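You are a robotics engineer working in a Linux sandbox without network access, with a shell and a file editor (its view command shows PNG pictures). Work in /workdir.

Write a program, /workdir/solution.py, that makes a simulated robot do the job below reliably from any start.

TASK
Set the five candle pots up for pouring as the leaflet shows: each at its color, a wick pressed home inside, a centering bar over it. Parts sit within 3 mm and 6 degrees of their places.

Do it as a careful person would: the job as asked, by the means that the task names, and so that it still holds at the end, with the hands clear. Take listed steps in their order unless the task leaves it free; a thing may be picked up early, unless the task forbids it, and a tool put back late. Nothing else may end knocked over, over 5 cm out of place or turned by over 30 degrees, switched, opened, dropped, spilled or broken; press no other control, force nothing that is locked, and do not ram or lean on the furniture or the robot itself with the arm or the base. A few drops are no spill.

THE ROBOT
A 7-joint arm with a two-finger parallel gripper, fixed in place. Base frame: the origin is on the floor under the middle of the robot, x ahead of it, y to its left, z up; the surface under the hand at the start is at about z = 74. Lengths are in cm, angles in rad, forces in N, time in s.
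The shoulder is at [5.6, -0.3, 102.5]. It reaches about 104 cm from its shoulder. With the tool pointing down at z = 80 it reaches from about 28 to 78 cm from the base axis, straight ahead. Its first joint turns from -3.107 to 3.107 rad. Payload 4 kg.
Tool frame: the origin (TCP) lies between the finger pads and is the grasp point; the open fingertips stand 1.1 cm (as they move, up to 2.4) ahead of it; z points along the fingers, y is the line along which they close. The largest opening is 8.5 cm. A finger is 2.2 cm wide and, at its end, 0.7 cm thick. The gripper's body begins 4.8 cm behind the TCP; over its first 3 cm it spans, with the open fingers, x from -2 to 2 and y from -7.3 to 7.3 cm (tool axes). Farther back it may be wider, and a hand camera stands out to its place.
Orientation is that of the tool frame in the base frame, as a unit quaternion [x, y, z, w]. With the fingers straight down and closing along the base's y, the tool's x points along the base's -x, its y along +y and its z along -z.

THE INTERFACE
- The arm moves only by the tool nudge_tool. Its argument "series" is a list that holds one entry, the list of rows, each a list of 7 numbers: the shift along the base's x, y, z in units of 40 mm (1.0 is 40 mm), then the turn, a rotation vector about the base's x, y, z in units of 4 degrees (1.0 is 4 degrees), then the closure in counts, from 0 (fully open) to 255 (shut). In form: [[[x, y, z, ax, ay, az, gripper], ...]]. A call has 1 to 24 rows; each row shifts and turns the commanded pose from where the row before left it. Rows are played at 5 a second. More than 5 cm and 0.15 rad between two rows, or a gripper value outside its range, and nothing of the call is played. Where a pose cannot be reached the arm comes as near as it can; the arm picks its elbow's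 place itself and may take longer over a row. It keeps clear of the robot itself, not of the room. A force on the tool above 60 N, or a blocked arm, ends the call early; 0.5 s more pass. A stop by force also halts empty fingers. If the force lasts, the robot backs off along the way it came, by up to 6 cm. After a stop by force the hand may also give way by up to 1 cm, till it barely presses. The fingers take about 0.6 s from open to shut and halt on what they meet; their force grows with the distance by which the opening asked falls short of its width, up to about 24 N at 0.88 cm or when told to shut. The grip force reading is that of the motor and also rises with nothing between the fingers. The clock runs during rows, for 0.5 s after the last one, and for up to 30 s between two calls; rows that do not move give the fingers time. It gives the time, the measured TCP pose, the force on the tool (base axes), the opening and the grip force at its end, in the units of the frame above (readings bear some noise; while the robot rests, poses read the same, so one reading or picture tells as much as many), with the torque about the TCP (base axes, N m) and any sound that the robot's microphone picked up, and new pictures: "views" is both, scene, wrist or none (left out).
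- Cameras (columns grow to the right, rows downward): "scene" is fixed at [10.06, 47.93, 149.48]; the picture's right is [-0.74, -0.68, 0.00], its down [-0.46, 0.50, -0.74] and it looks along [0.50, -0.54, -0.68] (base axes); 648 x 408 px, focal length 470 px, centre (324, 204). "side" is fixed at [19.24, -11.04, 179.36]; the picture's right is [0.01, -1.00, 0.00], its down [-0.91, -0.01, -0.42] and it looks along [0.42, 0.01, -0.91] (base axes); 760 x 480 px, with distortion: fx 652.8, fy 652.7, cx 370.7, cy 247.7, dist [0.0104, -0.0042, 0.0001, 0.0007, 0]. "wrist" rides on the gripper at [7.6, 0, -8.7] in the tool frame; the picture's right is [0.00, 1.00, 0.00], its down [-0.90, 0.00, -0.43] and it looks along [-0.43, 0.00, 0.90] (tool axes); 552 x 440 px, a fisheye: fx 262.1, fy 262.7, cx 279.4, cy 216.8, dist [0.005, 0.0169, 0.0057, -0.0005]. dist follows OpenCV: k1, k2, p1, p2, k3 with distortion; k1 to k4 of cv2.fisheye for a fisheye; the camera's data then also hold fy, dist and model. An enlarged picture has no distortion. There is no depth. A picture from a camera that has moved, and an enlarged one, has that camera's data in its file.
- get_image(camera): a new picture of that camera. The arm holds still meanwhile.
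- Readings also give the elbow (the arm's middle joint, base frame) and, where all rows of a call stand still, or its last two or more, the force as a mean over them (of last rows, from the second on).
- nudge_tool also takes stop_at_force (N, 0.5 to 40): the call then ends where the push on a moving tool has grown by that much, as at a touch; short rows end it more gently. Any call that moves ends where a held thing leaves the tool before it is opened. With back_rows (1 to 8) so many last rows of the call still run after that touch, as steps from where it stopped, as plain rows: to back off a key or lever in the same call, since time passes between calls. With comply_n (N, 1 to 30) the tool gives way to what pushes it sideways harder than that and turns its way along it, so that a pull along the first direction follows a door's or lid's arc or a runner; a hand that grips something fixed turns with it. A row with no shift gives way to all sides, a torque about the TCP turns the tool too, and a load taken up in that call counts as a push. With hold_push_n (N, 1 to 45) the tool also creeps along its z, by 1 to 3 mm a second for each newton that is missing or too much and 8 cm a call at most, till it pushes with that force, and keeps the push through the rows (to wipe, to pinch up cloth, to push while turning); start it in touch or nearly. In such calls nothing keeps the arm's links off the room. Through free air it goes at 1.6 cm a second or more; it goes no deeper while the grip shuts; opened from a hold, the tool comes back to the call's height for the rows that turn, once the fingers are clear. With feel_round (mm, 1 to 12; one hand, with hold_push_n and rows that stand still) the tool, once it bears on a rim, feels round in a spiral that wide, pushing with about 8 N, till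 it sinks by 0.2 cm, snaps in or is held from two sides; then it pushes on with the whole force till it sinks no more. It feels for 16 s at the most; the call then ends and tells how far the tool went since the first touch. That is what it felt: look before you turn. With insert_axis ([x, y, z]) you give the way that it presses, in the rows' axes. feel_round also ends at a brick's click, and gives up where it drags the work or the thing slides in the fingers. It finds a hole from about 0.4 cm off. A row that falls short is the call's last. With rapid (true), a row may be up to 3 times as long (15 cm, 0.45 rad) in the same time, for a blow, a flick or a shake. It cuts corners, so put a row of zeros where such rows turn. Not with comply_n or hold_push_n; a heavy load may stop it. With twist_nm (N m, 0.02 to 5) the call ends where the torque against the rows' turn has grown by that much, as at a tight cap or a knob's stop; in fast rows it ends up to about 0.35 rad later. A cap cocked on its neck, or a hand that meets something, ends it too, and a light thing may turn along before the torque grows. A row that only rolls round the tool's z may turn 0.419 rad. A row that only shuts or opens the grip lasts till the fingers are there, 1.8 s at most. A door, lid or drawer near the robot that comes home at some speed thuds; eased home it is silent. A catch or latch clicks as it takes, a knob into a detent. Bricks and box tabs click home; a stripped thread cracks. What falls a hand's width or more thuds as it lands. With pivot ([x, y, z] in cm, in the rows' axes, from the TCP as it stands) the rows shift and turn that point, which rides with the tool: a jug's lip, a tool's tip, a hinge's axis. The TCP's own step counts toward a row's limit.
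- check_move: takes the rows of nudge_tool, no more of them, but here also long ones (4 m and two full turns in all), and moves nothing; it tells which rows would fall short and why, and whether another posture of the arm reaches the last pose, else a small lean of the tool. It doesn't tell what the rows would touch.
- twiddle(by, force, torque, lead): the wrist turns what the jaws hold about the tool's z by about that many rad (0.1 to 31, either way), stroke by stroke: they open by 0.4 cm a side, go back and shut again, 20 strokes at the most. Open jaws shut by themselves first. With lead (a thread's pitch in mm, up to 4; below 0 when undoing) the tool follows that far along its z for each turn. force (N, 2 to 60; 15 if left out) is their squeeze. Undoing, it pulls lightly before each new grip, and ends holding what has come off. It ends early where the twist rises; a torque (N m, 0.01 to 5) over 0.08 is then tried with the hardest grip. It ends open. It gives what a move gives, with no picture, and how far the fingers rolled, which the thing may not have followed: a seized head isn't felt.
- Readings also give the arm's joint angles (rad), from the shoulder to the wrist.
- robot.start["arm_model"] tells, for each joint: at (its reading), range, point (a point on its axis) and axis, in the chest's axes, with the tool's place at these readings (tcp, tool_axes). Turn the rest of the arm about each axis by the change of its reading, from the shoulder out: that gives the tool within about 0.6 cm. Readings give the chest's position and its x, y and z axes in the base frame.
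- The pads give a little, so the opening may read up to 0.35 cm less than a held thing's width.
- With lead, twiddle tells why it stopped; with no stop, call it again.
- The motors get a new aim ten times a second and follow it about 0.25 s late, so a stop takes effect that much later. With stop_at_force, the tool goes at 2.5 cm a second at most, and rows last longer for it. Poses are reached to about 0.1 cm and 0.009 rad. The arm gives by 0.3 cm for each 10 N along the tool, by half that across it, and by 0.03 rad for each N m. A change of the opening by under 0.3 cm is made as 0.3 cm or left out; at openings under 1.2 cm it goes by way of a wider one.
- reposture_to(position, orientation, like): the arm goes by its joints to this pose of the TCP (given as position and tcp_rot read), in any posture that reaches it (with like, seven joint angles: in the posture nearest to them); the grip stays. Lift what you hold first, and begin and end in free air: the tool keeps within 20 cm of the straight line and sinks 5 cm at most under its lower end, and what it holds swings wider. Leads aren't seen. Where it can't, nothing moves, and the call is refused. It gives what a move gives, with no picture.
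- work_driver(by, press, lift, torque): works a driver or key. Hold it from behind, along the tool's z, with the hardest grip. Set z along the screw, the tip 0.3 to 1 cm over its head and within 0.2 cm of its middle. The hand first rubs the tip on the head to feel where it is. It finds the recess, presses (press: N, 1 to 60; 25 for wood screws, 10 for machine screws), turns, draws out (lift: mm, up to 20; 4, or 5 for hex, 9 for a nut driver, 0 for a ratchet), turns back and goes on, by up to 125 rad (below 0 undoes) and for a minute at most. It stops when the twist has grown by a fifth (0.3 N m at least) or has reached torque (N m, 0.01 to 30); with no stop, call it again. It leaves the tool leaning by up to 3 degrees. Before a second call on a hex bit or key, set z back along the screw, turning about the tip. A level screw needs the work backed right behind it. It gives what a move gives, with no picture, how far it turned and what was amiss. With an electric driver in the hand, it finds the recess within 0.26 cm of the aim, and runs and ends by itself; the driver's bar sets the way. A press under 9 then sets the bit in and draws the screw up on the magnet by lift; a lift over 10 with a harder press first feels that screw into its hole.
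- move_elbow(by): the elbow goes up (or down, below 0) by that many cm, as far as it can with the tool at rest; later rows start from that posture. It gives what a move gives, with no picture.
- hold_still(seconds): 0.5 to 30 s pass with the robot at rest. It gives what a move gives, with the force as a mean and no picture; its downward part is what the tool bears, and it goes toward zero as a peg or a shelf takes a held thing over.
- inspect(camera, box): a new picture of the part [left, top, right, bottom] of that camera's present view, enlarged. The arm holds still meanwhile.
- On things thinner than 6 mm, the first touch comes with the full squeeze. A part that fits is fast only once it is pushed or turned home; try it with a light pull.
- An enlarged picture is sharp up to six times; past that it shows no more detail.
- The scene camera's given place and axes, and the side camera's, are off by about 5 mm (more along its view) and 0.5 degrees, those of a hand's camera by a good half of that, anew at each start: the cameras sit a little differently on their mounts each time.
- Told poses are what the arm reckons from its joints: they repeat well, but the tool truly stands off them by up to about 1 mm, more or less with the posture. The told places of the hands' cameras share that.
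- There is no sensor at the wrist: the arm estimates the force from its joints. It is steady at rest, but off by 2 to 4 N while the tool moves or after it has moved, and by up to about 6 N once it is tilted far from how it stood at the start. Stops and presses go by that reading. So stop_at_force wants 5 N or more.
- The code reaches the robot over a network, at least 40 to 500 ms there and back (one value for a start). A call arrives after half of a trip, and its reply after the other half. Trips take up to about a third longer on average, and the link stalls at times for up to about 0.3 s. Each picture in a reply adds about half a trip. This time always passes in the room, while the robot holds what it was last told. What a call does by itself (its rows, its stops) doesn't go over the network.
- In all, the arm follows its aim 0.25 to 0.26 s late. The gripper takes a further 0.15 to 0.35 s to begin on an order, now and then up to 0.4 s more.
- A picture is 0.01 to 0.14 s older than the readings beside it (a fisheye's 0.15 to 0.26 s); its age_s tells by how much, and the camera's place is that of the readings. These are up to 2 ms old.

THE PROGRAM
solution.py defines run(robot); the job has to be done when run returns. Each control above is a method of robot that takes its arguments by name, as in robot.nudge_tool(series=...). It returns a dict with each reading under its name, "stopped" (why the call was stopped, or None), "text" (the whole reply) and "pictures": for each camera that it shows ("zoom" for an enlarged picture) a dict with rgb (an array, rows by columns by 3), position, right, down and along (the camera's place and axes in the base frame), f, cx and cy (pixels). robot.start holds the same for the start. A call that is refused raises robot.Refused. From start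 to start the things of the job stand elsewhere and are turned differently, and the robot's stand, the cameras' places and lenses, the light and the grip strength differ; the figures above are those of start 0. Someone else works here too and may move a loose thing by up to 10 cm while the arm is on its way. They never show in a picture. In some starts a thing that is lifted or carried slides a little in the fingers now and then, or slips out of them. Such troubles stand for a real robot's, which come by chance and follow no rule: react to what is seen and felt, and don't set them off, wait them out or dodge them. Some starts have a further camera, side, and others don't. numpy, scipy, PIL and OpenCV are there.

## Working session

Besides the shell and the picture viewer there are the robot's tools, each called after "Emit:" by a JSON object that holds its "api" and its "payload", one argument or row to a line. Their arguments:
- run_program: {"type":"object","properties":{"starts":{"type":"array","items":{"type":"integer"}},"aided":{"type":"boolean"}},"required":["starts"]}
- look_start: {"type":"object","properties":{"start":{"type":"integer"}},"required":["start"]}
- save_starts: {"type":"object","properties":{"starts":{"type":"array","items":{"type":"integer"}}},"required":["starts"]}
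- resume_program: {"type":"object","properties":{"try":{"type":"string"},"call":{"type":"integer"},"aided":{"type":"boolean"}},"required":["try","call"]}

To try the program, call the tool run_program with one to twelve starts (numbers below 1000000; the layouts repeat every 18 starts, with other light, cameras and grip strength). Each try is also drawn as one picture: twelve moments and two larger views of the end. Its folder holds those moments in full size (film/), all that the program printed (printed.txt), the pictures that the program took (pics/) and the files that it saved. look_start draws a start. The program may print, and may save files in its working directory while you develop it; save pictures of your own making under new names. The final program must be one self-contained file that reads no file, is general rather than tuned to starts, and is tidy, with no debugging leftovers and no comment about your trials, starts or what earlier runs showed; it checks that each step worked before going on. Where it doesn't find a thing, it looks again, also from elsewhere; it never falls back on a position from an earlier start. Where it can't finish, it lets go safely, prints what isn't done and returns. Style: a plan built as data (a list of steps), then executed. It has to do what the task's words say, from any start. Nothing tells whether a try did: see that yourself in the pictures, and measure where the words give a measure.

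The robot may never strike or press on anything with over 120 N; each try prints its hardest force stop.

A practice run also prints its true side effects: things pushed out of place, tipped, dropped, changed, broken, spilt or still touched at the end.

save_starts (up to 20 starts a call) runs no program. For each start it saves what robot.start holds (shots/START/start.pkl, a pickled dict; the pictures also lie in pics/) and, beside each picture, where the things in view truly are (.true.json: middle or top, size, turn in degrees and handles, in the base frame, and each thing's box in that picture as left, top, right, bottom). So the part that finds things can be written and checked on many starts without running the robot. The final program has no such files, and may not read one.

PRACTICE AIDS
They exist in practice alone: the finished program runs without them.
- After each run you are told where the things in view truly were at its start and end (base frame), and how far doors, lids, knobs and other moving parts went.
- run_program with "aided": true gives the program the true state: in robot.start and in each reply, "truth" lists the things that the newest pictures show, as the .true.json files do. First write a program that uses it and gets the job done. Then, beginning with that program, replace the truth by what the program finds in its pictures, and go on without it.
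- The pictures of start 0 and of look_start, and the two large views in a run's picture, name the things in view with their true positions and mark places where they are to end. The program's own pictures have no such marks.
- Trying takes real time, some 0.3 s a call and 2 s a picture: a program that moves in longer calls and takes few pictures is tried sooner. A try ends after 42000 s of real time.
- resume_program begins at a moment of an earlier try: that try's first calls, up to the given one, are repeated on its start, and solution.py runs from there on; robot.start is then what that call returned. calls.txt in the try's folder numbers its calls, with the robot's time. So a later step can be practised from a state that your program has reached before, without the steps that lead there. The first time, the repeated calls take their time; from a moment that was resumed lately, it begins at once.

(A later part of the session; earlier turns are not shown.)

```bash
cd /workdir && cat src/p6_job.py
```

```text
# ---------------------------------------------------------------- the job

TRIES = 4
TALLEST = TABLE_Z + 11.0
SURVEY = [(0.0, 48, 0.0), (0.6, 48, 0.0), (0.6, 66, 0.35), (0.0, 66, 0.35), (-0.6, 66, 0.35), (-0.6, 48, 0.0)]
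SECOND_SURVEY = [(angle, 56, 0.15) for angle in (-0.3, -0.1, 0.1, 0.3)]
CALIBRATION = [(-12, 14, 0, 0), (0, 14, 0, 0), (12, 14, 0, 0), (4, 18, -1.3, 0), (-4, 18, 1.3, 0), (0, 14, 0, 0.5)]
SEARCH_PLACES = [np.array([x, y, TABLE_Z]) for x in (50.0, 72.0) for y in (-42.0, -14.0, 14.0, 42.0)]
IN_HAND = (0.4, 0.25, 0.4, 0.01, 0.06, 0.015)
UPRIGHT = (0.5, 0.5, 0, 0, 0, 0)


def lookout(angle, distance, tilt):
    return hand(at_height(SHOULDER + distance * heading(angle), TABLE_Z + 31), angle, tilt)


HOME = lookout(*SURVEY[0])


class Job:
    """The robot at work. `load` is the part in the fingers, `held` its pose there, `stray` a part that has fallen."""

    def __init__(self, robot):
        self.arm = Arm(robot)
        self.room = self.load = self.held = self.grip = self.stray = None
        self.checked, self.upsets = set(), 0

    # ---- looking

    def survey(self, places):
        self.arm.opening = FULL_OPENING
        views = []
        for place in places:
            self.arm.move(lookout(*place))
            views.append(self.arm.view())
        return views

    def get_bearings(self):
        """Finds the board, calibrates the camera on its labels, and maps the table."""
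        arm, views = self.arm, []
        arm.take_posture(HOME)
        for places in (SURVEY, SECOND_SURVEY):
            views += self.survey(places)
            if found := next(filter(None, map(find_board, views[::-1 if self.upsets else 1])), None):
                break
        else:
            raise Mishap("the board is not in sight")
        board, colours = found
        close = []
        for y, height, swing, tilt in CALIBRATION:
            arm.move(hand(board.place([-3.0, y, height]), board.yaw + swing, tilt))
            close.append(arm.zoom(board.place(LABELS.points[np.abs(LABELS.points[:, 1] - y) < 12])))
        board, mount, error = calibrate(close, board)
        if error > 0.06:
            raise Mishap("the labels do not fit the pictures")
        arm.mount, self.room = mount, Room(board, colours)
        for view in views:
            self.room.update(view.remount(mount))

    def search(self, kind, colour):
        """Maps the loose parts anew; if the one that is wanted stands nowhere, it counts as fallen."""
        room = self.room
        self.arm.opening = FULL_OPENING
        self.travel(HOME)
        room.parts = [part for part in room.parts if part.placed]
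        for view in self.survey(SURVEY):
            room.update(view)
        if not room.loose(kind, colour):
            self.stray = kind(room.board, colour)
            raise Mishap(f"no {kind.name} stands anywhere")

    def look_round(self, point, shown=None):
        """Pictures of a place from several sides, enlarged if the points to be shown are given."""
        self.arm.opening = FULL_OPENING
        out, views, skin = azimuth(point), [], hand_skin(FULL_OPENING)
        for aside, least_tilt in ((-13, 0.0), (0, -0.3), (13, 0.0), (0, 0.65)):
            beside = at_height(point, max(point[2] + 14, TABLE_Z + 18)) + aside * heading(out + np.pi / 2)
            poses = (hand(beside - 17 * np.tan(tilt) * heading(out), out, tilt)
                     for tilt in np.arange(least_tilt, 1.0, 0.1))
            pose = next((pose for pose in poses
                         if reachable(pose) and clearance(self.room.solids(), pose.place(skin)) > 2.0), None)
            if pose:
                self.travel(pose)
                views.append(self.arm.view() if shown is None else self.arm.zoom(shown))
        return views

    def locate(self, part):
        """Looks for a part however it lies, first where it was last known; tells whether it was found."""
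        room, last = self.room, at_height(part.solid().middle, TABLE_Z + 5)
        for place in [last, *sorted(SEARCH_PLACES, key=lambda place: apart(place, last))]:
            views = self.look_round(place)
            room.stand = next(filter(None, map(find_stand, views)), room.stand)
            for guess in find_fallen(part, views, room, place):
                solid = part.solid(guess)
                if pose := fit_fallen(part, self.look_round(solid.middle, solid.skin()), room, guess):
                    part.pose = pose
                    return True
        return False

    def measure(self, part, spread, view=None):
        """Corrects the pose of a part from a close picture; tells whether it is there."""
        pose, borne = part.fit([view or self.arm.zoom(part.solid().skin())], part.pose, spread, 0.4)
        if borne.mean() > 0.5:
            part.pose = pose
        return borne.mean() > 0.5

    def sits(self, part, target, spread):
        """Looks whether a part is in its place."""
        part.placed = (self.measure(part, spread) and apart(part.pose.origin, target.origin) < 0.3
                       and abs(wrap(part.pose.yaw - target.yaw, np.pi)) < 0.09)
        return part.placed

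    def check_load(self):
        """Measures how the part lies in the fingers, in which it may have slid down or swung."""
        part, tool = self.load, self.arm.tool
        pads = level(1.5 * UP)
        guesses = [(tool @ pads @ Pose(np.zeros(3), turn(Y * swing)) @ pads.inverse @ self.held).moved(-slide * UP)
                   for swing in (0, 0.08, -0.08, 0.16, -0.16, 0.24, -0.24) for slide in np.arange(0, 2.6, 0.5)]
        outline = part.outline(guesses[0].local(tool.place(self.arm.camera_on_tool.origin)))
        view = self.arm.zoom(np.concatenate([guess.place(outline.points) for guess in guesses[:18]]))
        best, most = None, 0.65
        for guess in guesses:
            pose, borne = part.fit([view], guess, IN_HAND, 0.35, tool.axes)
            if borne.mean() > most + 0.02:
                best, most = pose, borne.mean()
            if most > 0.88:
                break
        if best is None:
            raise Mishap(f"the {part.name} is not where it should be in the fingers")
        self.held = tool.inverse @ best

    # ---- moving

    def travel(self, goal):
        """Goes to a pose over and past everything; a load is carried low, and over the bare table where it can be."""
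        arm, room, part = self.arm, self.room, self.load
        skin, headroom, cruise = hand_skin(max(arm.opening, arm.width)), 1.5, TALLEST + 2.5
        if part:
            skin, headroom = np.concatenate([skin, part.solid(self.held).skin()]), part.headroom
            cruise = TABLE_Z if room.tall_things_known() else cruise
        way = find_way(arm.aim, goal, skin, Relief(room.solids(but=part)), headroom, cruise, bool(part))
        arm.move(way[0], way, goal, stride=3.0 if part else 4.5)

    def tool_for(self, pose):
        """The tool's pose that gives the load this one."""
        return pose @ self.held.inverse

    def hover(self, pose, point):
        """Holds the load at a pose, exactly so for one point of it."""
        self.arm.move(self.tool_for(pose), stride=1.5)
        self.arm.align(self.held.place(point), pose.place(point))

    def above(self, target):
        return (self.arm.tool @ self.held).origin[2] - target.origin[2]

    def sink(self, target, beyond, stride, force):
        """Lowers the load onto the target; gives how far above it the load is when it stops."""
        self.arm.lower(self.arm.aim.origin[2] - self.above(target) - beyond, stride, force)
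        if not self.holding():
            raise Mishap(f"the {self.load.name} has left the fingers")
        return self.above(target)

    # ---- taking and putting down

    def holding(self):
        return self.arm.width > self.grip.width - min(0.4, self.grip.width / 2)

    def choose_grip(self, parts):
        """The part and grip that cost least and have room; failing that, those with the most room."""
        options = sorted(((grip, part) for part in parts for grip in part.grips()), key=lambda option: option[0].cost)
        skins = {opening: hand_skin(opening) for opening in {grip.opening for grip, _ in options}}
        best, least = None, np.inf
        for grip, part in options:
            if grip.cost > least:
                break
            points = grip.tool.place(skins[grip.opening])
            room = clearance(self.room.solids(but=part), np.concatenate([points, points + 2.5 * UP]))
            cost = grip.cost + 3.0 * max(0.8 - room, 0.0)
            if room > 0.05 and cost < least:
                best, least = (part, grip), cost
        if best is None:
            raise Mishap("there is no room for the fingers")
        return best

    def close_on(self, part, grip):
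        """Comes straight down on a part and closes the fingers on it."""
        arm = self.arm
        arm.opening, self.stray = grip.opening, part
        arm.move(within_reach(grip.tool.at_height(arm.aim.origin[2])))
        if arm.lower(grip.tool.origin[2], 0.5, 8) and arm.tool.origin[2] > grip.tool.origin[2] + 0.4:
            raise Mishap(f"the fingers met something above the {part.name}")
        arm.grip(0.0)
        self.grip = grip
        if not self.holding() or arm.width > grip.width + 0.25:
            raise Mishap(f"the fingers did not close on the {part.name}")
        self.load, self.held = part, part.seized(arm.tool, grip.width)

    def take(self, kind, colour=None, choose=list):
        """Finds a loose part, looks at it from close by, and closes the fingers on it."""
        arm, room = self.arm, self.room
        for _ in range(8):
            if not room.loose(kind, colour):
                self.search(kind, colour)
            part, planned = self.choose_grip(choose(room.loose(kind, colour)))
            arm.opening = FULL_OPENING
            self.travel(within_reach(planned.tool.at_height(TABLE_Z + part.look_from)))
            view = arm.view()
            seen = part in room.update(view)
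            if not (self.measure(part, ON_TABLE if kind is Bar else UPRIGHT, view) or seen) or not part.stands_ready():
                room.parts.remove(part)
                continue
            _, grip = self.choose_grip([part])
            if apart(grip.tool.origin, planned.tool.origin) > 2.0 or abs(twist(grip.tool) - twist(planned.tool)) > 0.6:
                continue
            self.close_on(part, grip)
            if grip.width < BAR_LENGTH:
                return part
            self.set_aside()
            self.stray = None
        raise Mishap(f"no {kind.name} could be taken")

    def let_go(self, pose, rise):
        self.arm.grip(min(self.grip.width + 1.1, FULL_OPENING))
        self.load.pose, self.load = pose, None
        self.arm.rise(rise)

    def set_aside(self):
        """Puts the load down on a free spot of the table: upright, or else lying so that it is easy to stand up."""
        arm, part, solids = self.arm, self.load, self.room.solids(but=self.load)
        lean, resting = part.rest(self.held)
        handy = np.pi / 2 if lean or self.grip.width == BAR_HEIGHT else 0.0
        options = []
        for angle, distance in itertools.product(np.arange(-0.9, 0.91, 0.1), np.arange(40.0, 68.0, 3.0)):
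            spot = at_height(SHOULDER + distance * heading(angle), 0.0)
            room = clearance(solids, spot + (TABLE_Z + 0.5) * UP)
            cost = apart(spot, arm.aim.origin) + 4 * max(9 - room, 0) + 2 * max(distance - 56, 0)
            if spot[0] > 43 and room > 5.5:
                options += [(cost + 12 * abs(abs(side) - handy), level(spot, angle + side) @ resting)
                            for side in np.arange(-1.6, 1.7, 0.4)]
        skin = hand_skin(FULL_OPENING)
        tool = next((tool for _, tool in sorted(options, key=lambda option: option[0])
                     if reachable(tool) and clearance(solids, tool.place(skin)) > 1.5), None)
        if tool is None:
            raise Mishap("there is no free spot")
        self.travel(tool.moved(part.headroom * UP))
        self.sink(tool @ self.held, 1.5, 0.15, 5)
        self.let_go(tool @ self.held, 8.0)

    # ---- after a mishap

    def attempt(self, action, *details):
        """Tells whether an action went through."""
        try:
            action(*details)
        except (Mishap, self.arm.robot.Refused) as trouble:
            print(f"Trouble: {trouble}")
            self.upsets += 1
            return False
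        return True

    def recover(self):
        """Gets the hand empty and clear."""
        arm = self.arm
        self.checked.clear()
        arm.play([arm.aim] * 3)
        if self.load and self.holding() and not self.attempt(self.set_aside) and self.load and self.holding():
            arm.lower(TABLE_Z, 0.3, 5)
        if self.load:
            self.load.pose, self.load = arm.tool @ self.held, None
        arm.grip(min(arm.width + 0.8, FULL_OPENING))
        arm.rise(max(TALLEST + 3.0 - arm.aim.origin[2], 0.0))
        if self.room:
            self.straighten_arm()

    def straighten_arm(self):
        if self.arm.contorted:
            self.travel(HOME)
            self.arm.take_posture(HOME)

    def tidy(self):
        """Finds the stray part; unless it stands ready, takes it and puts it down as near to upright as can be."""
        part, room = self.stray, self.room
        room.parts = [other for other in room.parts if other is not part]
        if not self.locate(part):
            self.stray = None
            raise Mishap(f"the {part.name} is nowhere to be seen")
        room.parts.append(part)
        if part.stands_ready():
            self.stray = None
            return
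        self.straighten_arm()
        _, grip = self.choose_grip([part])
        self.arm.opening = grip.opening
        self.travel(grip.tool.moved(part.lift * UP))
        self.close_on(part, grip)
        self.set_aside()
        self.straighten_arm()

    # ---- the steps

    def seat_pot(self, colour):
        target = self.room.socket(colour)
        pot = self.take(Pot, colour)
        over = target.moved(3.3 * UP)
        self.travel(self.tool_for(over))
        for _ in range(3):
            self.check_load()
            self.hover(target.moved(1.8 * UP), -POT_HEIGHT * UP)
            if self.sink(target, 0.25, 0.2, 6) > 0.4:
                self.arm.feel_down(0.3, 10)
            if self.above(target) < 0.4:
                break
            self.arm.move(self.tool_for(over), stride=1.5)
        else:
            raise Mishap("the pot does not go into its socket")
        self.let_go(target, 7.0)
        if not self.sits(pot, target, UPRIGHT):
            raise Mishap("the pot does not sit in its socket")
        self.stray = None

    def press_wick(self, colour):
        arm, room, pot = self.arm, self.room, self.room.placed(Pot, colour)
        target = pot.pose.moved((POT_FLOOR + TAB_TOP - POT_HEIGHT) * UP)
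        wick = self.take(Wick, choose=lambda wicks: [min(wicks, key=lambda w: room.board.local(w.pose.origin)[1])])
        self.travel(self.tool_for(target.moved(9.0 * UP)))
        self.check_load()
        if not self.sits(pot, room.socket(colour), UPRIGHT):
            raise Mishap("the pot is no longer in its socket")
        arm.move(self.tool_for(target.moved(7.0 * UP)))
        self.hover(target.moved(0.7 * UP), np.zeros(3))
        arm.heard = ""
        self.sink(target, 0.55, 0.08, 25)
        self.let_go(target, 6.0)
        if "snap" not in arm.heard:
            self.press_from_above(target)
        wick.colour, wick.placed, self.stray = colour, True, None
        self.measure(pot, UPRIGHT)

    def press_from_above(self, target):
        """Presses on the end of a wick with the shut fingers."""
        arm = self.arm
        tip = target.place((WICK_LENGTH - TAB_TOP) * UP)
        arm.grip(0.0)
        arm.move(hand(tip + UP, target.yaw) @ level([0.0, -0.35, -fingertips(0.0)]))
        arm.lower(arm.aim.origin[2] - 2.3, 0.1, 30)
        arm.rise(4.0)
        if "snap" not in arm.heard:
            raise Mishap("the wick did not snap home")

    def lay_bar(self, colour):
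        pot = self.room.placed(Pot, colour)
        target = pot.pose.moved((BAR_HEIGHT - BAR_LUG) * UP)
        bar = self.take(Bar)
        over = target.moved(6.0 * UP)
        self.travel(self.tool_for(over))
        for aside in (0 * X, 0.15 * X, -0.15 * X, 0.15 * Y, -0.15 * Y):
            self.check_load()
            self.hover(target.moved(aside + 4.7 * UP), -BAR_HEIGHT * UP)
            if self.sink(target, 0.25, 0.25, 6) < 0.2:
                break
            self.arm.move(self.tool_for(over), stride=1.5)
        else:
            raise Mishap("the bar does not go over the wick")
        self.let_go(self.arm.tool @ self.held, 7.0)
        if not self.sits(bar, target, ON_TABLE):
            raise Mishap("the bar does not sit on its pot")
        bar.colour, self.stray = colour, None

    def check(self, colour):
        """Looks whether a finished pot is still as it should be."""
        pot, bar = self.room.placed(Pot, colour), self.room.placed(Bar, colour)
        target = pot.pose.moved((BAR_HEIGHT - BAR_LUG) * UP)
        self.arm.opening = FULL_OPENING
        self.travel(hand(target.origin + 9.0 * UP, target.yaw))
        if not self.sits(bar, target, ON_TABLE):
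            bar.colour, self.stray = None, bar
            raise Mishap("the bar no longer sits on its pot")
        self.checked.add(colour)

    def done(self, kind, colour):
        return colour in self.checked if kind is None else bool(self.room.placed(kind, colour))


# A step is done once the part of its kind is placed at its colour, and it needs the part of another kind there.
Step = namedtuple("Step", "words action colour kind needs")


def make_plan(room):
    def distance(colour):
        return min((apart(pot.pose.origin, SHOULDER) for pot in room.loose(Pot, colour)), default=np.inf)

    nearest_first = sorted(room.colours, key=distance)
    return ([Step("seat the {} pot", Job.seat_pot, colour, Pot, None) for colour in nearest_first]
            + [Step("press a wick into the {} pot", Job.press_wick, colour, Wick, Pot) for colour in room.colours]
            + [Step("lay a bar on the {} pot", Job.lay_bar, colour, Bar, Wick) for colour in room.colours[::-1]]
            + [Step("check the {} pot", Job.check, colour, None, Bar) for colour in room.colours])


def execute(job, plan):
    """Does the first step that is due until none is left; after a mishap, clears the hand and picks up."""
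    tries = Counter()

    def due(step):
        return (tries[step] < TRIES and not job.done(step.kind, step.colour)
                and (step.needs is None or job.done(step.needs, step.colour)))

    while step := next(filter(due, plan), None):
        tries[step] += 1
        if job.attempt(step.action, job, step.colour):
            continue
        job.attempt(job.recover)
        for _ in range(2 * TRIES):
            if job.stray and not job.attempt(job.tidy):
                job.attempt(job.recover)
        job.stray = None


def run(robot):
    job = Job(robot)
    for _ in range(TRIES):
        if job.attempt(job.get_bearings):
            break
        job.attempt(job.recover)
    else:
        print("Nothing is done: the board was not found.")
        return
    plan = make_plan(job.room)
    execute(job, plan)
    job.attempt(job.travel, HOME)
    undone = [step.words.format(step.colour) for step in plan if not job.done(step.kind, step.colour)]
    print(f"Not done: {'; '.join(undone)}." if undone else "All five pots are set up.")
```

```bash
cd /workdir && cat src/p3_arm.py src/p4_room.py
```

```text
# ---------------------------------------------------------------- the arm

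SHOULDER, UPPER_ARM, FOREARM, WRIST_TO_TCP = np.array([6.0, 0.0, 102.5]), 42.08, 31.43, 30.95
REACH, WRIST_BEND, FULL_OPENING, PAD_HALF_WIDTH = 72.2, 1.95, 8.53, 1.1
HAND_CORNERS = np.array([[10.5, 0, -7.8], [-6.0, 0, -7.8], [2.0, 0, -3.4], [-2.0, 0, -3.4]])


class Mishap(Exception):
    """Something did not go as it should; the step can be tried again."""


def hand(origin, yaw, tilt=0.0):
    """The tool pointing down with its camera towards yaw, the fingers then tilted that way; they close level."""
    return Pose(np.asarray(origin, float), turn(UP * yaw) @ turn(-Y * tilt) @ np.diag([1.0, -1.0, -1.0]))


def azimuth(point):
    return bearing(point - SHOULDER)


def twist(tool):
    """How far the camera's side of the hand is turned from facing away from the robot."""
    return wrap(tool.yaw - azimuth(tool.origin))


def wrist(tool):
    return tool.place(-WRIST_TO_TCP * UP) - SHOULDER


def posture(tool):
    """The joint angles, elbow up; those of the wrist hold for a tool that points down."""
    reach = wrist(tool)
    elbow = np.arccos((reach @ reach - UPPER_ARM ** 2 - FOREARM ** 2) / (2 * UPPER_ARM * FOREARM))
    lift = (np.arctan2(np.hypot(*reach[:2]), reach[2])
            - np.arctan2(FOREARM * np.sin(elbow), UPPER_ARM + FOREARM * np.cos(elbow)))
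    return [float(angle) for angle in (bearing(reach), lift, 0, elbow, 0, np.pi - lift - elbow, twist(tool))]


def clears_table(tool):
    return tool.place(HAND_CORNERS)[:, 2].min() > TABLE_Z + 0.6


def reachable(tool):
    if not (30.0 < np.linalg.norm(wrist(tool)) < REACH and clears_table(tool)):
        return False
    swing, lift, _, elbow, *_ = posture(tool)
    forearm = heading(swing) * np.sin(lift + elbow) + UP * np.cos(lift + elbow)
    return forearm @ tool.axes[:, 2] > np.cos(WRIST_BEND)


def within_reach(tool):
    """The pose, lowered as far as it takes for the arm to reach it."""
    x, y, z = wrist(tool)
    highest = np.sqrt(max((REACH - 0.01) ** 2 - x * x - y * y, 0.0))
    return tool.moved(min(highest - z, 0.0) * UP)


def fingertips(opening):
    """How far the fingertips stand ahead of the TCP."""
    return np.sqrt(5.7 ** 2 - (opening / 2 - 0.62) ** 2) - 3.33


def turning(start, end):
    """The swing about the vertical that keeps the wrist within its range, and the rest of the turn."""
    swing = twist(end) + azimuth(end.origin) - twist(start) - azimuth(start.origin)
    return swing, rotation_vector(turn(-UP * swing) @ end.axes @ start.axes.T)


def blend(start, end, share):
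    swing, rest = turning(start, end)
    return Pose(start.origin + share * (end.origin - start.origin),
                turn(UP * swing * share) @ turn(rest * share) @ start.axes)


def paced(waypoints, stride):
    """Poses along straight lines through the waypoints, at most a stride apart and slow at both ends."""
    legs = list(zip(waypoints, waypoints[1:]))
    marks = np.cumsum([0.0] + [max(np.linalg.norm(end.origin - start.origin) / stride,
                                   sum(map(np.linalg.norm, turning(start, end))) / 0.13, 1e-6) for start, end in legs])
    shares = np.linspace(0, 1, int(np.ceil(1.5 * marks[-1])) + 1)[1:]
    spots = np.interp(shares ** 2 * (3 - 2 * shares) * marks[-1], marks, np.arange(len(marks))) * (1 - 1e-9)
    return [blend(*legs[int(spot)], spot % 1) for spot in spots]


class Arm:
    """The robot's controls and the camera's calibration.

    `aim` is the pose that the robot was last told. After a touch it is only known roughly (`touched`), until
    the next move through free air shows it.
    """

    def __init__(self, robot):
        self.robot, self.reading = robot, robot.start
        self.aim, self.touched, self.opening, self.heard = self.tool, False, FULL_OPENING, ""
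        self.lens = robot.start["pictures"]["wrist"]
        self.camera_on_tool = self.tool.inverse @ told_camera(self.lens)
        self.mount = np.zeros(6)

    @property
    def tool(self):
        return Pose(np.array(self.reading["position"], float), Rotation.from_quat(self.reading["tcp_rot"]).as_matrix())

    @property
    def width(self):
        return self.reading["width"]

    @property
    def contorted(self):
        _, _, upper_arm_roll, _, forearm_roll, *_ = self.reading["joint angles"]
        return max(abs(upper_arm_roll), abs(forearm_roll)) > 1.2

    def take_posture(self, tool):
        self.reading = self.robot.reposture_to(position=tool.origin.tolist(), like=posture(tool),
                                               orientation=Rotation.from_matrix(tool.axes).as_quat().tolist())
        self.aim = self.tool if self.reading["stopped"] else tool

    def play(self, poses, **options):
        """Plays a row for each pose; gives the reason if the robot stopped short."""
        closure = float(np.clip(255 * (1 - self.opening / FULL_OPENING), 0, 255))
        for first in range(0, len(poses), 24):
            rows, last = [], self.aim
            for pose in poses[first:first + 24]:
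                rows.append([*((pose.origin - last.origin) / 4).tolist(),
                             *(np.degrees(rotation_vector(pose.axes @ last.axes.T)) / 4).tolist(), closure])
                last = pose
            self.reading, self.aim = self.robot.nudge_tool(series=[rows], **options), last
            self.heard += str(self.reading.get("heard") or "")
            if self.reading["stopped"]:
                return self.reading["stopped"]
        return None

    def move(self, *legs, stride=4.0):
        """Moves through free air, pausing after each leg; a leg is a pose or a list of poses."""
        poses = [self.aim]
        for leg in legs:
            poses += paced([poses[-1], *(leg if isinstance(leg, list) else [leg])], stride)
        stopped = self.play(poses[1:] + poses[-1:])
        error = self.tool.inverse @ self.aim
        miss = np.linalg.norm(error.origin) + 8 * np.linalg.norm(rotation_vector(error.axes))
        short, self.touched = miss > (2.0 if self.touched else 0.8), bool(stopped)
        if miss > 0.3:
            self.aim = self.tool
        if stopped or short:
            raise Mishap(stopped or "the arm fell short")

    def rise(self, height):
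        self.move(within_reach(self.aim.moved(height * UP)), stride=2.0)

    def lower(self, z, stride, force):
        """Goes straight down to z, or until the tool meets that much force; tells whether it did."""
        heights = np.linspace(self.aim.origin[2], z, int(abs(self.aim.origin[2] - z) / stride) + 2)[1:]
        stopped = self.play([self.aim.at_height(height) for height in heights], stop_at_force=force)
        if stopped:
            self.aim, self.touched = self.aim.at_height(self.tool.origin[2]), True
            if "force" not in stopped:
                raise Mishap(stopped)
        return bool(stopped)

    def feel_down(self, radius, force):
        """Feels round for a hole under what the fingers hold, and pushes it in."""
        self.play([self.aim] * 3, hold_push_n=force, feel_round=10 * radius, insert_axis=[0, 0, -1])
        self.aim, self.touched = Pose(self.tool.origin, self.aim.axes), True

    def align(self, point, target):
        """Shifts the tool until a point that rides with it is at the target, as exactly as the arm can."""
        for _ in range(2):
            error = target - self.tool.place(point)
            if np.abs(error[:2]).max() > 0.05 or abs(error[2]) > 0.15:
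                self.move(self.aim.moved(error), stride=1.0)

    def grip(self, opening):
        self.opening = opening
        self.play([self.aim] * 2)

    def view(self):
        return View(self.robot.get_image(camera="wrist")["pictures"]["wrist"], self.mount)

    def zoom(self, points):
        """An enlarged picture that holds the points."""
        uv = pixels(self.lens, (self.tool @ self.camera_on_tool).local(points))
        size = np.array(self.lens["rgb"].shape[1::-1])
        uv = np.clip(uv, 0, size)
        middle, half = (uv.min(0) + uv.max(0)) / 2, np.maximum(np.ptp(uv, axis=0) / 2 + 14, 42)
        box = np.concatenate([np.maximum(middle - half, 0), np.minimum(middle + half, size)])
        return View(self.robot.inspect(camera="wrist", box=box.tolist())["pictures"]["zoom"], self.mount)


# ---------------------------------------------------------------- keeping clear of things

class Solid(namedtuple("Solid", "pose low high round", defaults=[False])):
    """A box between two corners in a pose's axes, or the cylinder round its z axis."""

    @property
    def middle(self):
        return self.pose.place(np.add(self.low, self.high) / 2)

    def distance(self, points):
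        local = self.pose.local(points)
        gaps = np.maximum(self.low - local, local - self.high)
        if self.round:
            gaps[..., :2] = np.hypot(local[..., :1], local[..., 1:2]) - self.high[0]
            gaps[..., 1] = np.minimum(gaps[..., 1], 0)
        return np.linalg.norm(np.maximum(gaps, 0), axis=-1) + np.minimum(gaps.max(-1), 0)

    def skin(self, spacing=1.0):
        """Points all over its surface."""
        ticks = [np.linspace(a, b, int(np.ceil((b - a) / spacing)) + 1) for a, b in zip(self.low, self.high)]
        points = np.stack(np.meshgrid(*ticks), -1).reshape(-1, 3)
        points = points[((points == self.low) | (points == self.high)).any(1)]
        if self.round:
            points[:, :2] = unit(points[:, :2]) * np.abs(points[:, :2]).max(1, keepdims=True)
        return self.pose.place(points)


def hand_skin(opening):
    """Points all over the fingers, the palm, the camera and the wrist, in the tool's axes."""
    tip, inner = fingertips(opening), opening / 2
    half = [((-PAD_HALF_WIDTH, inner, tip - 3.8), (PAD_HALF_WIDTH, inner + 0.75, tip), 0.8),
            ((-0.9, inner + 0.7, tip - 4.5), (0.9, inner + 1.7, tip - 1.2), 1.0),
            ((-2.0, inner, -5.0), (2.0, inner + 3.2, min(tip - 4.3, -3.4)), 1.4),
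            ((-2.0, 0.0, -8.0), (2.0, max(inner + 3.2, 6.5), -4.8), 1.6),
            ((-6.0, 0.0, -13.0), (10.5, 2.2, -7.8), 1.8),
            ((-4.6, 0.0, -36.0), (4.6, 4.8, -8.0), 2.5)]
    points = np.concatenate([Solid(level(np.zeros(3)), low, high).skin(spacing) for low, high, spacing in half])
    return np.concatenate([points, points * [1, -1, 1]])


def clearance(solids, points):
    return min(solid.distance(points).min() for solid in solids)


class Relief:
    """How high things stand within a finger's width of each spot of the table."""
    step, corner, shape = 0.5, np.array([-20.0, -110.0]), (300, 440)

    def __init__(self, solids):
        points = np.concatenate([solid.skin() for solid in solids])
        heights = np.full(self.shape, TABLE_Z, np.float32)
        np.maximum.at(heights, self.cells(points), points[:, 2])
        self.heights = cv2.dilate(heights, cv2.getStructuringElement(cv2.MORPH_ELLIPSE, (7, 7)))

    def cells(self, points):
        return tuple(np.clip((points[..., axis] - self.corner[axis]) / self.step, 0, self.shape[axis] - 1).astype(int)
                     for axis in (0, 1))

    def under(self, points):
        return self.heights[self.cells(points)]


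def tracks(start, goal, shares):
    """Level lines between two points: the straight one, and those by way of a lane across the table."""
    start, goal = at_height(start, 0), at_height(goal, 0)
    lines = [[start, goal]] + [[start, *([x, start[1] + share * (goal[1] - start[1]), 0] for share in lane), goal]
                               for x in np.arange(41.0, 85.0, 3.0) for lane in ((0, 1), (0, 0.5), (0.5, 1), (0.5,))]
    for corners in map(np.array, lines):
        marks = np.append(0, np.cumsum(np.linalg.norm(np.diff(corners, axis=0), axis=1) + 1e-6))
        yield marks[-1], np.stack([np.interp(shares * marks[-1], marks, values) for values in corners.T], 1)


def find_way(start, goal, skin, relief, headroom, cruise, loaded):
    """Poses from above the start to above the goal, at which the skin passes everything with that headroom.

    Where the arm reaches, the skin also stays above the height `cruise`. Short ways are preferred, and with
    a load those that run low over the bare table.
    """
    shares = np.linspace(0, 1, 40)
    turns = [blend(start, goal, share).axes for share in shares]
    offsets = np.stack([skin @ axes.T for axes in turns]).astype(np.float32)
    cruising = cruise - offsets[..., 2].min(1)
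    ways = []
    for length, track in tracks(start.origin, goal.origin, shares):
        least = (relief.under(track[:, None].astype(np.float32) + offsets) - offsets[..., 2]).max(1)
        least = ndimage.maximum_filter1d(least, 3)
        wanted = np.maximum(least + headroom, cruising)
        wanted[[0, -1]] = np.maximum(wanted[[0, -1]], [start.origin[2], goal.origin[2]])
        heights = (wanted - 1.2 * length * np.abs(shares[:, None] - shares)).max(1)
        risk = np.mean(0.25 * (heights - heights.min()) + 3.0 * (relief.under(track) > TABLE_Z + 0.1))
        ways.append((length * (1 + loaded * risk) + 2 * heights.max(), track + heights[:, None] * UP, least))
    for _, track, least in sorted(ways, key=lambda way: way[0]):
        way = [within_reach(Pose(origin, axes)) for origin, axes in zip(track, turns)]
        if all(reachable(pose) and pose.origin[2] > z + 0.5 * headroom for pose, z in zip(way, least)):
            return way
    raise Mishap("there is no clear way")


# ---------------------------------------------------------------- the parts

# A place to hold a part by: how unwelcome it is, a point of the part and how far behind the fingertips it is
# to lie, the hand's yaw, the opening to come with, and the width held.
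Hold = namedtuple("Hold", "cost point depth yaw opening width")
Grip = namedtuple("Grip", "cost tool opening width")


@dataclass(eq=False)
class Part:
    """A pot, wick or bar. A wick or bar that is in its place has the colour of its pot."""
    pose: Pose
    colour: str = None
    placed: bool = False
    edge_weight = 1.0
    flips = [Pose(np.zeros(3), turn(X * angle)) for angle in (0.0, np.pi)]

    def solid(self, pose=None):
        return Solid(pose or self.pose, *self.shape)

    @property
    def middle(self):
        return np.mean(self.shape[:2], axis=0)

    def stands_ready(self):
        """Whether it stands upright where parts are taken from."""
        height = self.pose.origin[2] + self.shape[0][2] - TABLE_Z
        return self.pose.lean < 0.08 and any(abs(height - floor) < 0.3 for floor in self.floors)

    def fit(self, views, guess, spread, reach, frame=np.eye(3)):
        sights = [(view, self.outline(guess.local(view.camera.origin))) for view in views]
        return fit_pose(sights, guess, spread, (reach, reach / 2, 0.12, 0.06), frame)

    def yaws(self):
        """The hand's yaws, with their costs, at which the fingers close across the axis of a round part."""
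        if self.pose.lean < 0.1:
            return [(0.15 * abs(side), azimuth(self.pose.origin) + side) for side in np.arange(-1.5, 1.6, 0.25)]
        return [(0.0, bearing(self.pose.axes[:, 2]) + side) for side in (0.0, np.pi)]

    def grips(self):
        """The ways to take it that the arm can reach; those that let it be stood upright cost least."""
        floor = max(self.solid().skin()[:, 2].min(), TABLE_Z) + 0.1 + self.underside * (self.pose.lean < 0.1)
        for hold in self.holds():
            tip = fingertips(hold.width)
            for tilt in np.arange(-0.8 if self.pose.lean > 0.1 else 0.0, 1.0, 0.05):
                tool = hand(hold.point, hold.yaw, tilt) @ level((hold.depth - tip) * UP)
                lift = max(floor - tool.place([[side * PAD_HALF_WIDTH, 0, tip] for side in (-1, 1)])[:, 2].min(), 0)
                tool = tool.moved(lift * UP)
                if abs(twist(tool)) < 2.4 and reachable(tool) and reachable(tool.moved(self.lift * UP)):
                    cost = abs(tilt)
                    if self.pose.lean > 0.1:
                        lean, resting = self.rest(self.seized(tool, hold.width))
                        cost = abs(lean) + max(cost, np.pi - resting.lean) + 0.5 * lift
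                    yield Grip(hold.cost + cost + 0.1 * abs(twist(tool)), tool, hold.opening, hold.width)

    def top_side(self, held, width):
        return held.axes[:, 2]

    def seized(self, tool, width):
        """Its pose in the tool's axes, once the fingers have centred and squared it."""
        held = tool.inverse @ self.pose
        x, _, z = self.top_side(held, width)
        axes = turn(Y * np.arctan2(x, z)) @ turn(UP * (np.pi / 2 if width == BAR_LENGTH else np.pi))
        return Pose(held.place(self.middle) * [1, 0, 1], axes) @ level(-self.middle)

    def rest(self, held):
        """The least lean with which it can be put down as it is held, and the tool's pose for that at the origin."""
        x, _, z = held.axes[:, 2]
        options = []
        for lean in (0.0, np.pi / 2, -np.pi / 2, np.pi):
            tilt = wrap(np.arctan2(x, -z) - lean)
            tool = hand(np.zeros(3), 0.0, tilt)
            solid = self.solid(tool @ held)
            tool = tool.moved(TABLE_Z * UP - at_height(solid.middle, solid.skin(3.0)[:, 2].min()))
            if abs(tilt) < 1.25 and clears_table(tool):
                return lean, tool
            options.append((abs(tilt), lean, tool))
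        return min(options, key=lambda option: option[0])[1:]


class Pot(Part):
    name, look_from, lift, headroom, underside, floors = "pot", 13.0, 9.0, 2.0, 0.0, [0.0]
    shape = (-POT_RADIUS, -POT_RADIUS, -POT_HEIGHT), (POT_RADIUS, POT_RADIUS, 0.0), True
    outline = contour = staticmethod(pot_outline)
    probes = (np.concatenate([circle_points(1.6, 6) + z * UP for z in (-2.0, 0.0, 2.0)]),
              np.concatenate([circle_points(2.7, 24) + z * UP for z in (-3.05, 3.05)]))

    def holds(self):
        point = self.pose.place((-1.3 if self.pose.lean < 0.1 else -2.0) * UP)
        return [Hold(cost + extra, point, 1.9, yaw, opening, 2 * POT_RADIUS)
                for cost, yaw in self.yaws() for extra, opening in ((0.0, 7.2), (0.4, 6.4))]


class Wick(Part):
    name, look_from, lift, headroom, underside, floors = "wick", 15.0, 7.5, 3.2, 0.0, [0.0, STAND_FLOOR]
    shape = (-TAB_RADIUS, -TAB_RADIUS, -TAB_TOP), (TAB_RADIUS, TAB_RADIUS, WICK_LENGTH - TAB_TOP), True
    outline, contour = staticmethod(wick_outline), staticmethod(wick_contour)
    edge_weight = 0.3
    flips = [flip.moved(along * UP) for along in (0.0, -0.8, 0.8) for flip in Part.flips]
    probes = np.linspace(-4.4 * UP, 4.6 * UP, 24), circle_points(0.9, 12) - 4.65 * UP

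    def holds(self):
        spots = [(0.0, 6.2, 2.5), (0.5, 7.8, 2.5)]
        if self.pose.lean > 0.1:
            spots += [(0.0, 4.7, 2.5), (0.0, 3.2, 2.5), (0.3, 1.9, 2.5)]
            spots += [(cost + 0.3, height, 1.4) for cost, height, _ in spots]
        return [Hold(cost + extra, self.pose.place(height * UP), 0.5, yaw, opening, 2 * WICK_RADIUS)
                for cost, yaw in self.yaws() for extra, height, opening in spots]


class Bar(Part):
    name, look_from, lift, headroom, underside, floors = "bar", 11.0, 6.0, 2.0, BAR_LUG, [0.0]
    shape = (-BAR_LENGTH / 2, -BAR_WIDTH / 2, -BAR_HEIGHT), (BAR_LENGTH / 2, BAR_WIDTH / 2, 0.0), False
    outline, contour = staticmethod(bar_outline), staticmethod(bar_contour)
    flips = [Pose(along * X, turn(X * roll)) for along in (0.0, -0.9, 0.9) for roll in np.arange(8) * np.pi / 4]
    probes = (np.mgrid[-3.5:3.5:7j, -0.5:0.5:2j, 0.15:1].reshape(3, -1).T,
              np.concatenate([np.mgrid[-3.8:3.8:along, -0.9:0.9:across, -0.4:0.7:2j].reshape(3, -1).T
                              for along, across in ((8j, 2j), (2j, 4j))]))

    def holds(self):
        """Across it, in the middle or beside it; or by its ends, to bring it nearer or to roll it over."""
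        spots = [(0.0, 0.0, 3.6), (0.3, 0.0, 2.7), (0.5, 1.2, 2.7), (0.5, -1.2, 2.7)]
        spots += [(0.8, 2.7, 2.7), (0.8, -2.7, 2.7)] * (self.pose.lean > 0.1)
        extra, width = (0.0, BAR_WIDTH) if abs(self.pose.axes[2, 1]) < 0.6 else (3.5, BAR_HEIGHT)
        ways = [(cost + extra, along, 1.0, 0.0, opening, width) for cost, along, opening in spots]
        ways += [(0.75, 0.0, 0.4, np.pi / 2, FULL_OPENING, BAR_LENGTH)] * (abs(self.pose.axes[2, 0]) < 0.2).item()
        return [Hold(cost, self.pose.place([along, 0, -0.55]), depth, self.pose.yaw + swing + side, opening, width)
                for cost, along, depth, swing, opening, width in ways for side in (0.0, np.pi)]

    def top_side(self, held, width):
        """A bar that is held across while it lies on its side is carried like an upright one."""
        if width == BAR_LENGTH:
            return held.axes[:, 2]
        square = np.cross(Y, held.axes[:, 0])
        return square * np.sign(square @ (held.axes[:, 2] - 0.5 * UP))


# ---------------------------------------------------------------- the room

class Room:
    """What is known to stand on the table."""

    def __init__(self, board, colours):
        self.board, self.colours = board, colours
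        self.stand = self.leaflet = None
        self.parts = []

    def socket(self, colour):
        """The pose that the pot of a colour is to have."""
        rim = SOCKET_FLOOR + POT_HEIGHT - BOARD_TOP
        return self.board @ level([0.0, (self.colours.index(colour) - 2) * SOCKET_PITCH, rim])

    def loose(self, kind, colour=None):
        return [part for part in self.parts
                if isinstance(part, kind) and not part.placed and colour in (None, part.colour)]

    def placed(self, kind, colour):
        return next((part for part in self.parts
                     if isinstance(part, kind) and part.placed and part.colour == colour), None)

    def tall_things_known(self):
        return all(sum(isinstance(part, kind) for part in self.parts) >= len(COLOURS) for kind in (Pot, Wick))

    def board_solid(self):
        return Solid(self.board, (BOARD_FRONT, -BOARD_HALF_LENGTH, -BOARD_TOP), (BOARD_BACK, BOARD_HALF_LENGTH, 0.0))

    def leaflet_solids(self):
        if not self.leaflet:
            return []
        half, sheet = LEAFLET_WIDTH / 2, self.leaflet @ Pose(np.zeros(3), turn(Y * LEAFLET_LEAN))
        return [Solid(sheet, (-0.3, -half, 0.0), (1.5, half, LEAFLET_LENGTH)),
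                Solid(self.leaflet, (0.0, -half, 0.0), (LEAFLET_FOOT, half, 0.5))]

    def stand_solids(self):
        long, wide = STAND_LENGTH / 2, STAND_WIDTH / 2
        return [Solid(self.stand, (-long, -wide, -STAND_TOP), (long, wide, 0.0))] if self.stand else []

    def solids(self, but=None):
        return [self.board_solid(), *self.leaflet_solids(), *self.stand_solids(),
                *(part.solid() for part in self.parts if part is not but)]

    def hidden(self, view, pose):
        """Whether what seems to be a loose part is really on or behind something fixed or finished."""
        solids = [self.board_solid(), *self.leaflet_solids(), *(part.solid() for part in self.parts if part.placed)]
        return clearance(solids, np.linspace(pose.origin, view.camera.origin, 60)) < 0.1

    def grounded(self, view, tab):
        """A tab that is not in the stand lies farther along the line of sight, on the table."""
        if not self.stand or clearance(self.stand_solids(), tab.origin) < 1.5:
            return tab
        sight = tab.origin - view.camera.origin
        return tab.moved(sight * STAND_FLOOR / -sight[2])

    def update(self, view):
        """Takes in what a picture shows; gives the loose parts that it does."""
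        self.leaflet = find_leaflet(view) or self.leaflet
        self.stand = find_stand(view) or self.stand
        found = ([Pot(pose, colour) for pose, colour in find_pots(view) if not self.placed(Pot, colour)]
                 + [Wick(self.grounded(view, pose)) for pose in find_tabs(view)]
                 + [Bar(pose) for pose in find_bars(view)])
        seen = []
        for new in found:
            if self.hidden(view, new.pose):
                continue
            old = next((part for part in self.loose(type(new), new.colour)
                        if new.colour or apart(part.pose.origin, new.pose.origin) < 2.0), None)
            if old is None:
                self.parts.append(old := new)
            if old not in seen:
                old.pose = new.pose
                seen.append(old)
        return seen
```

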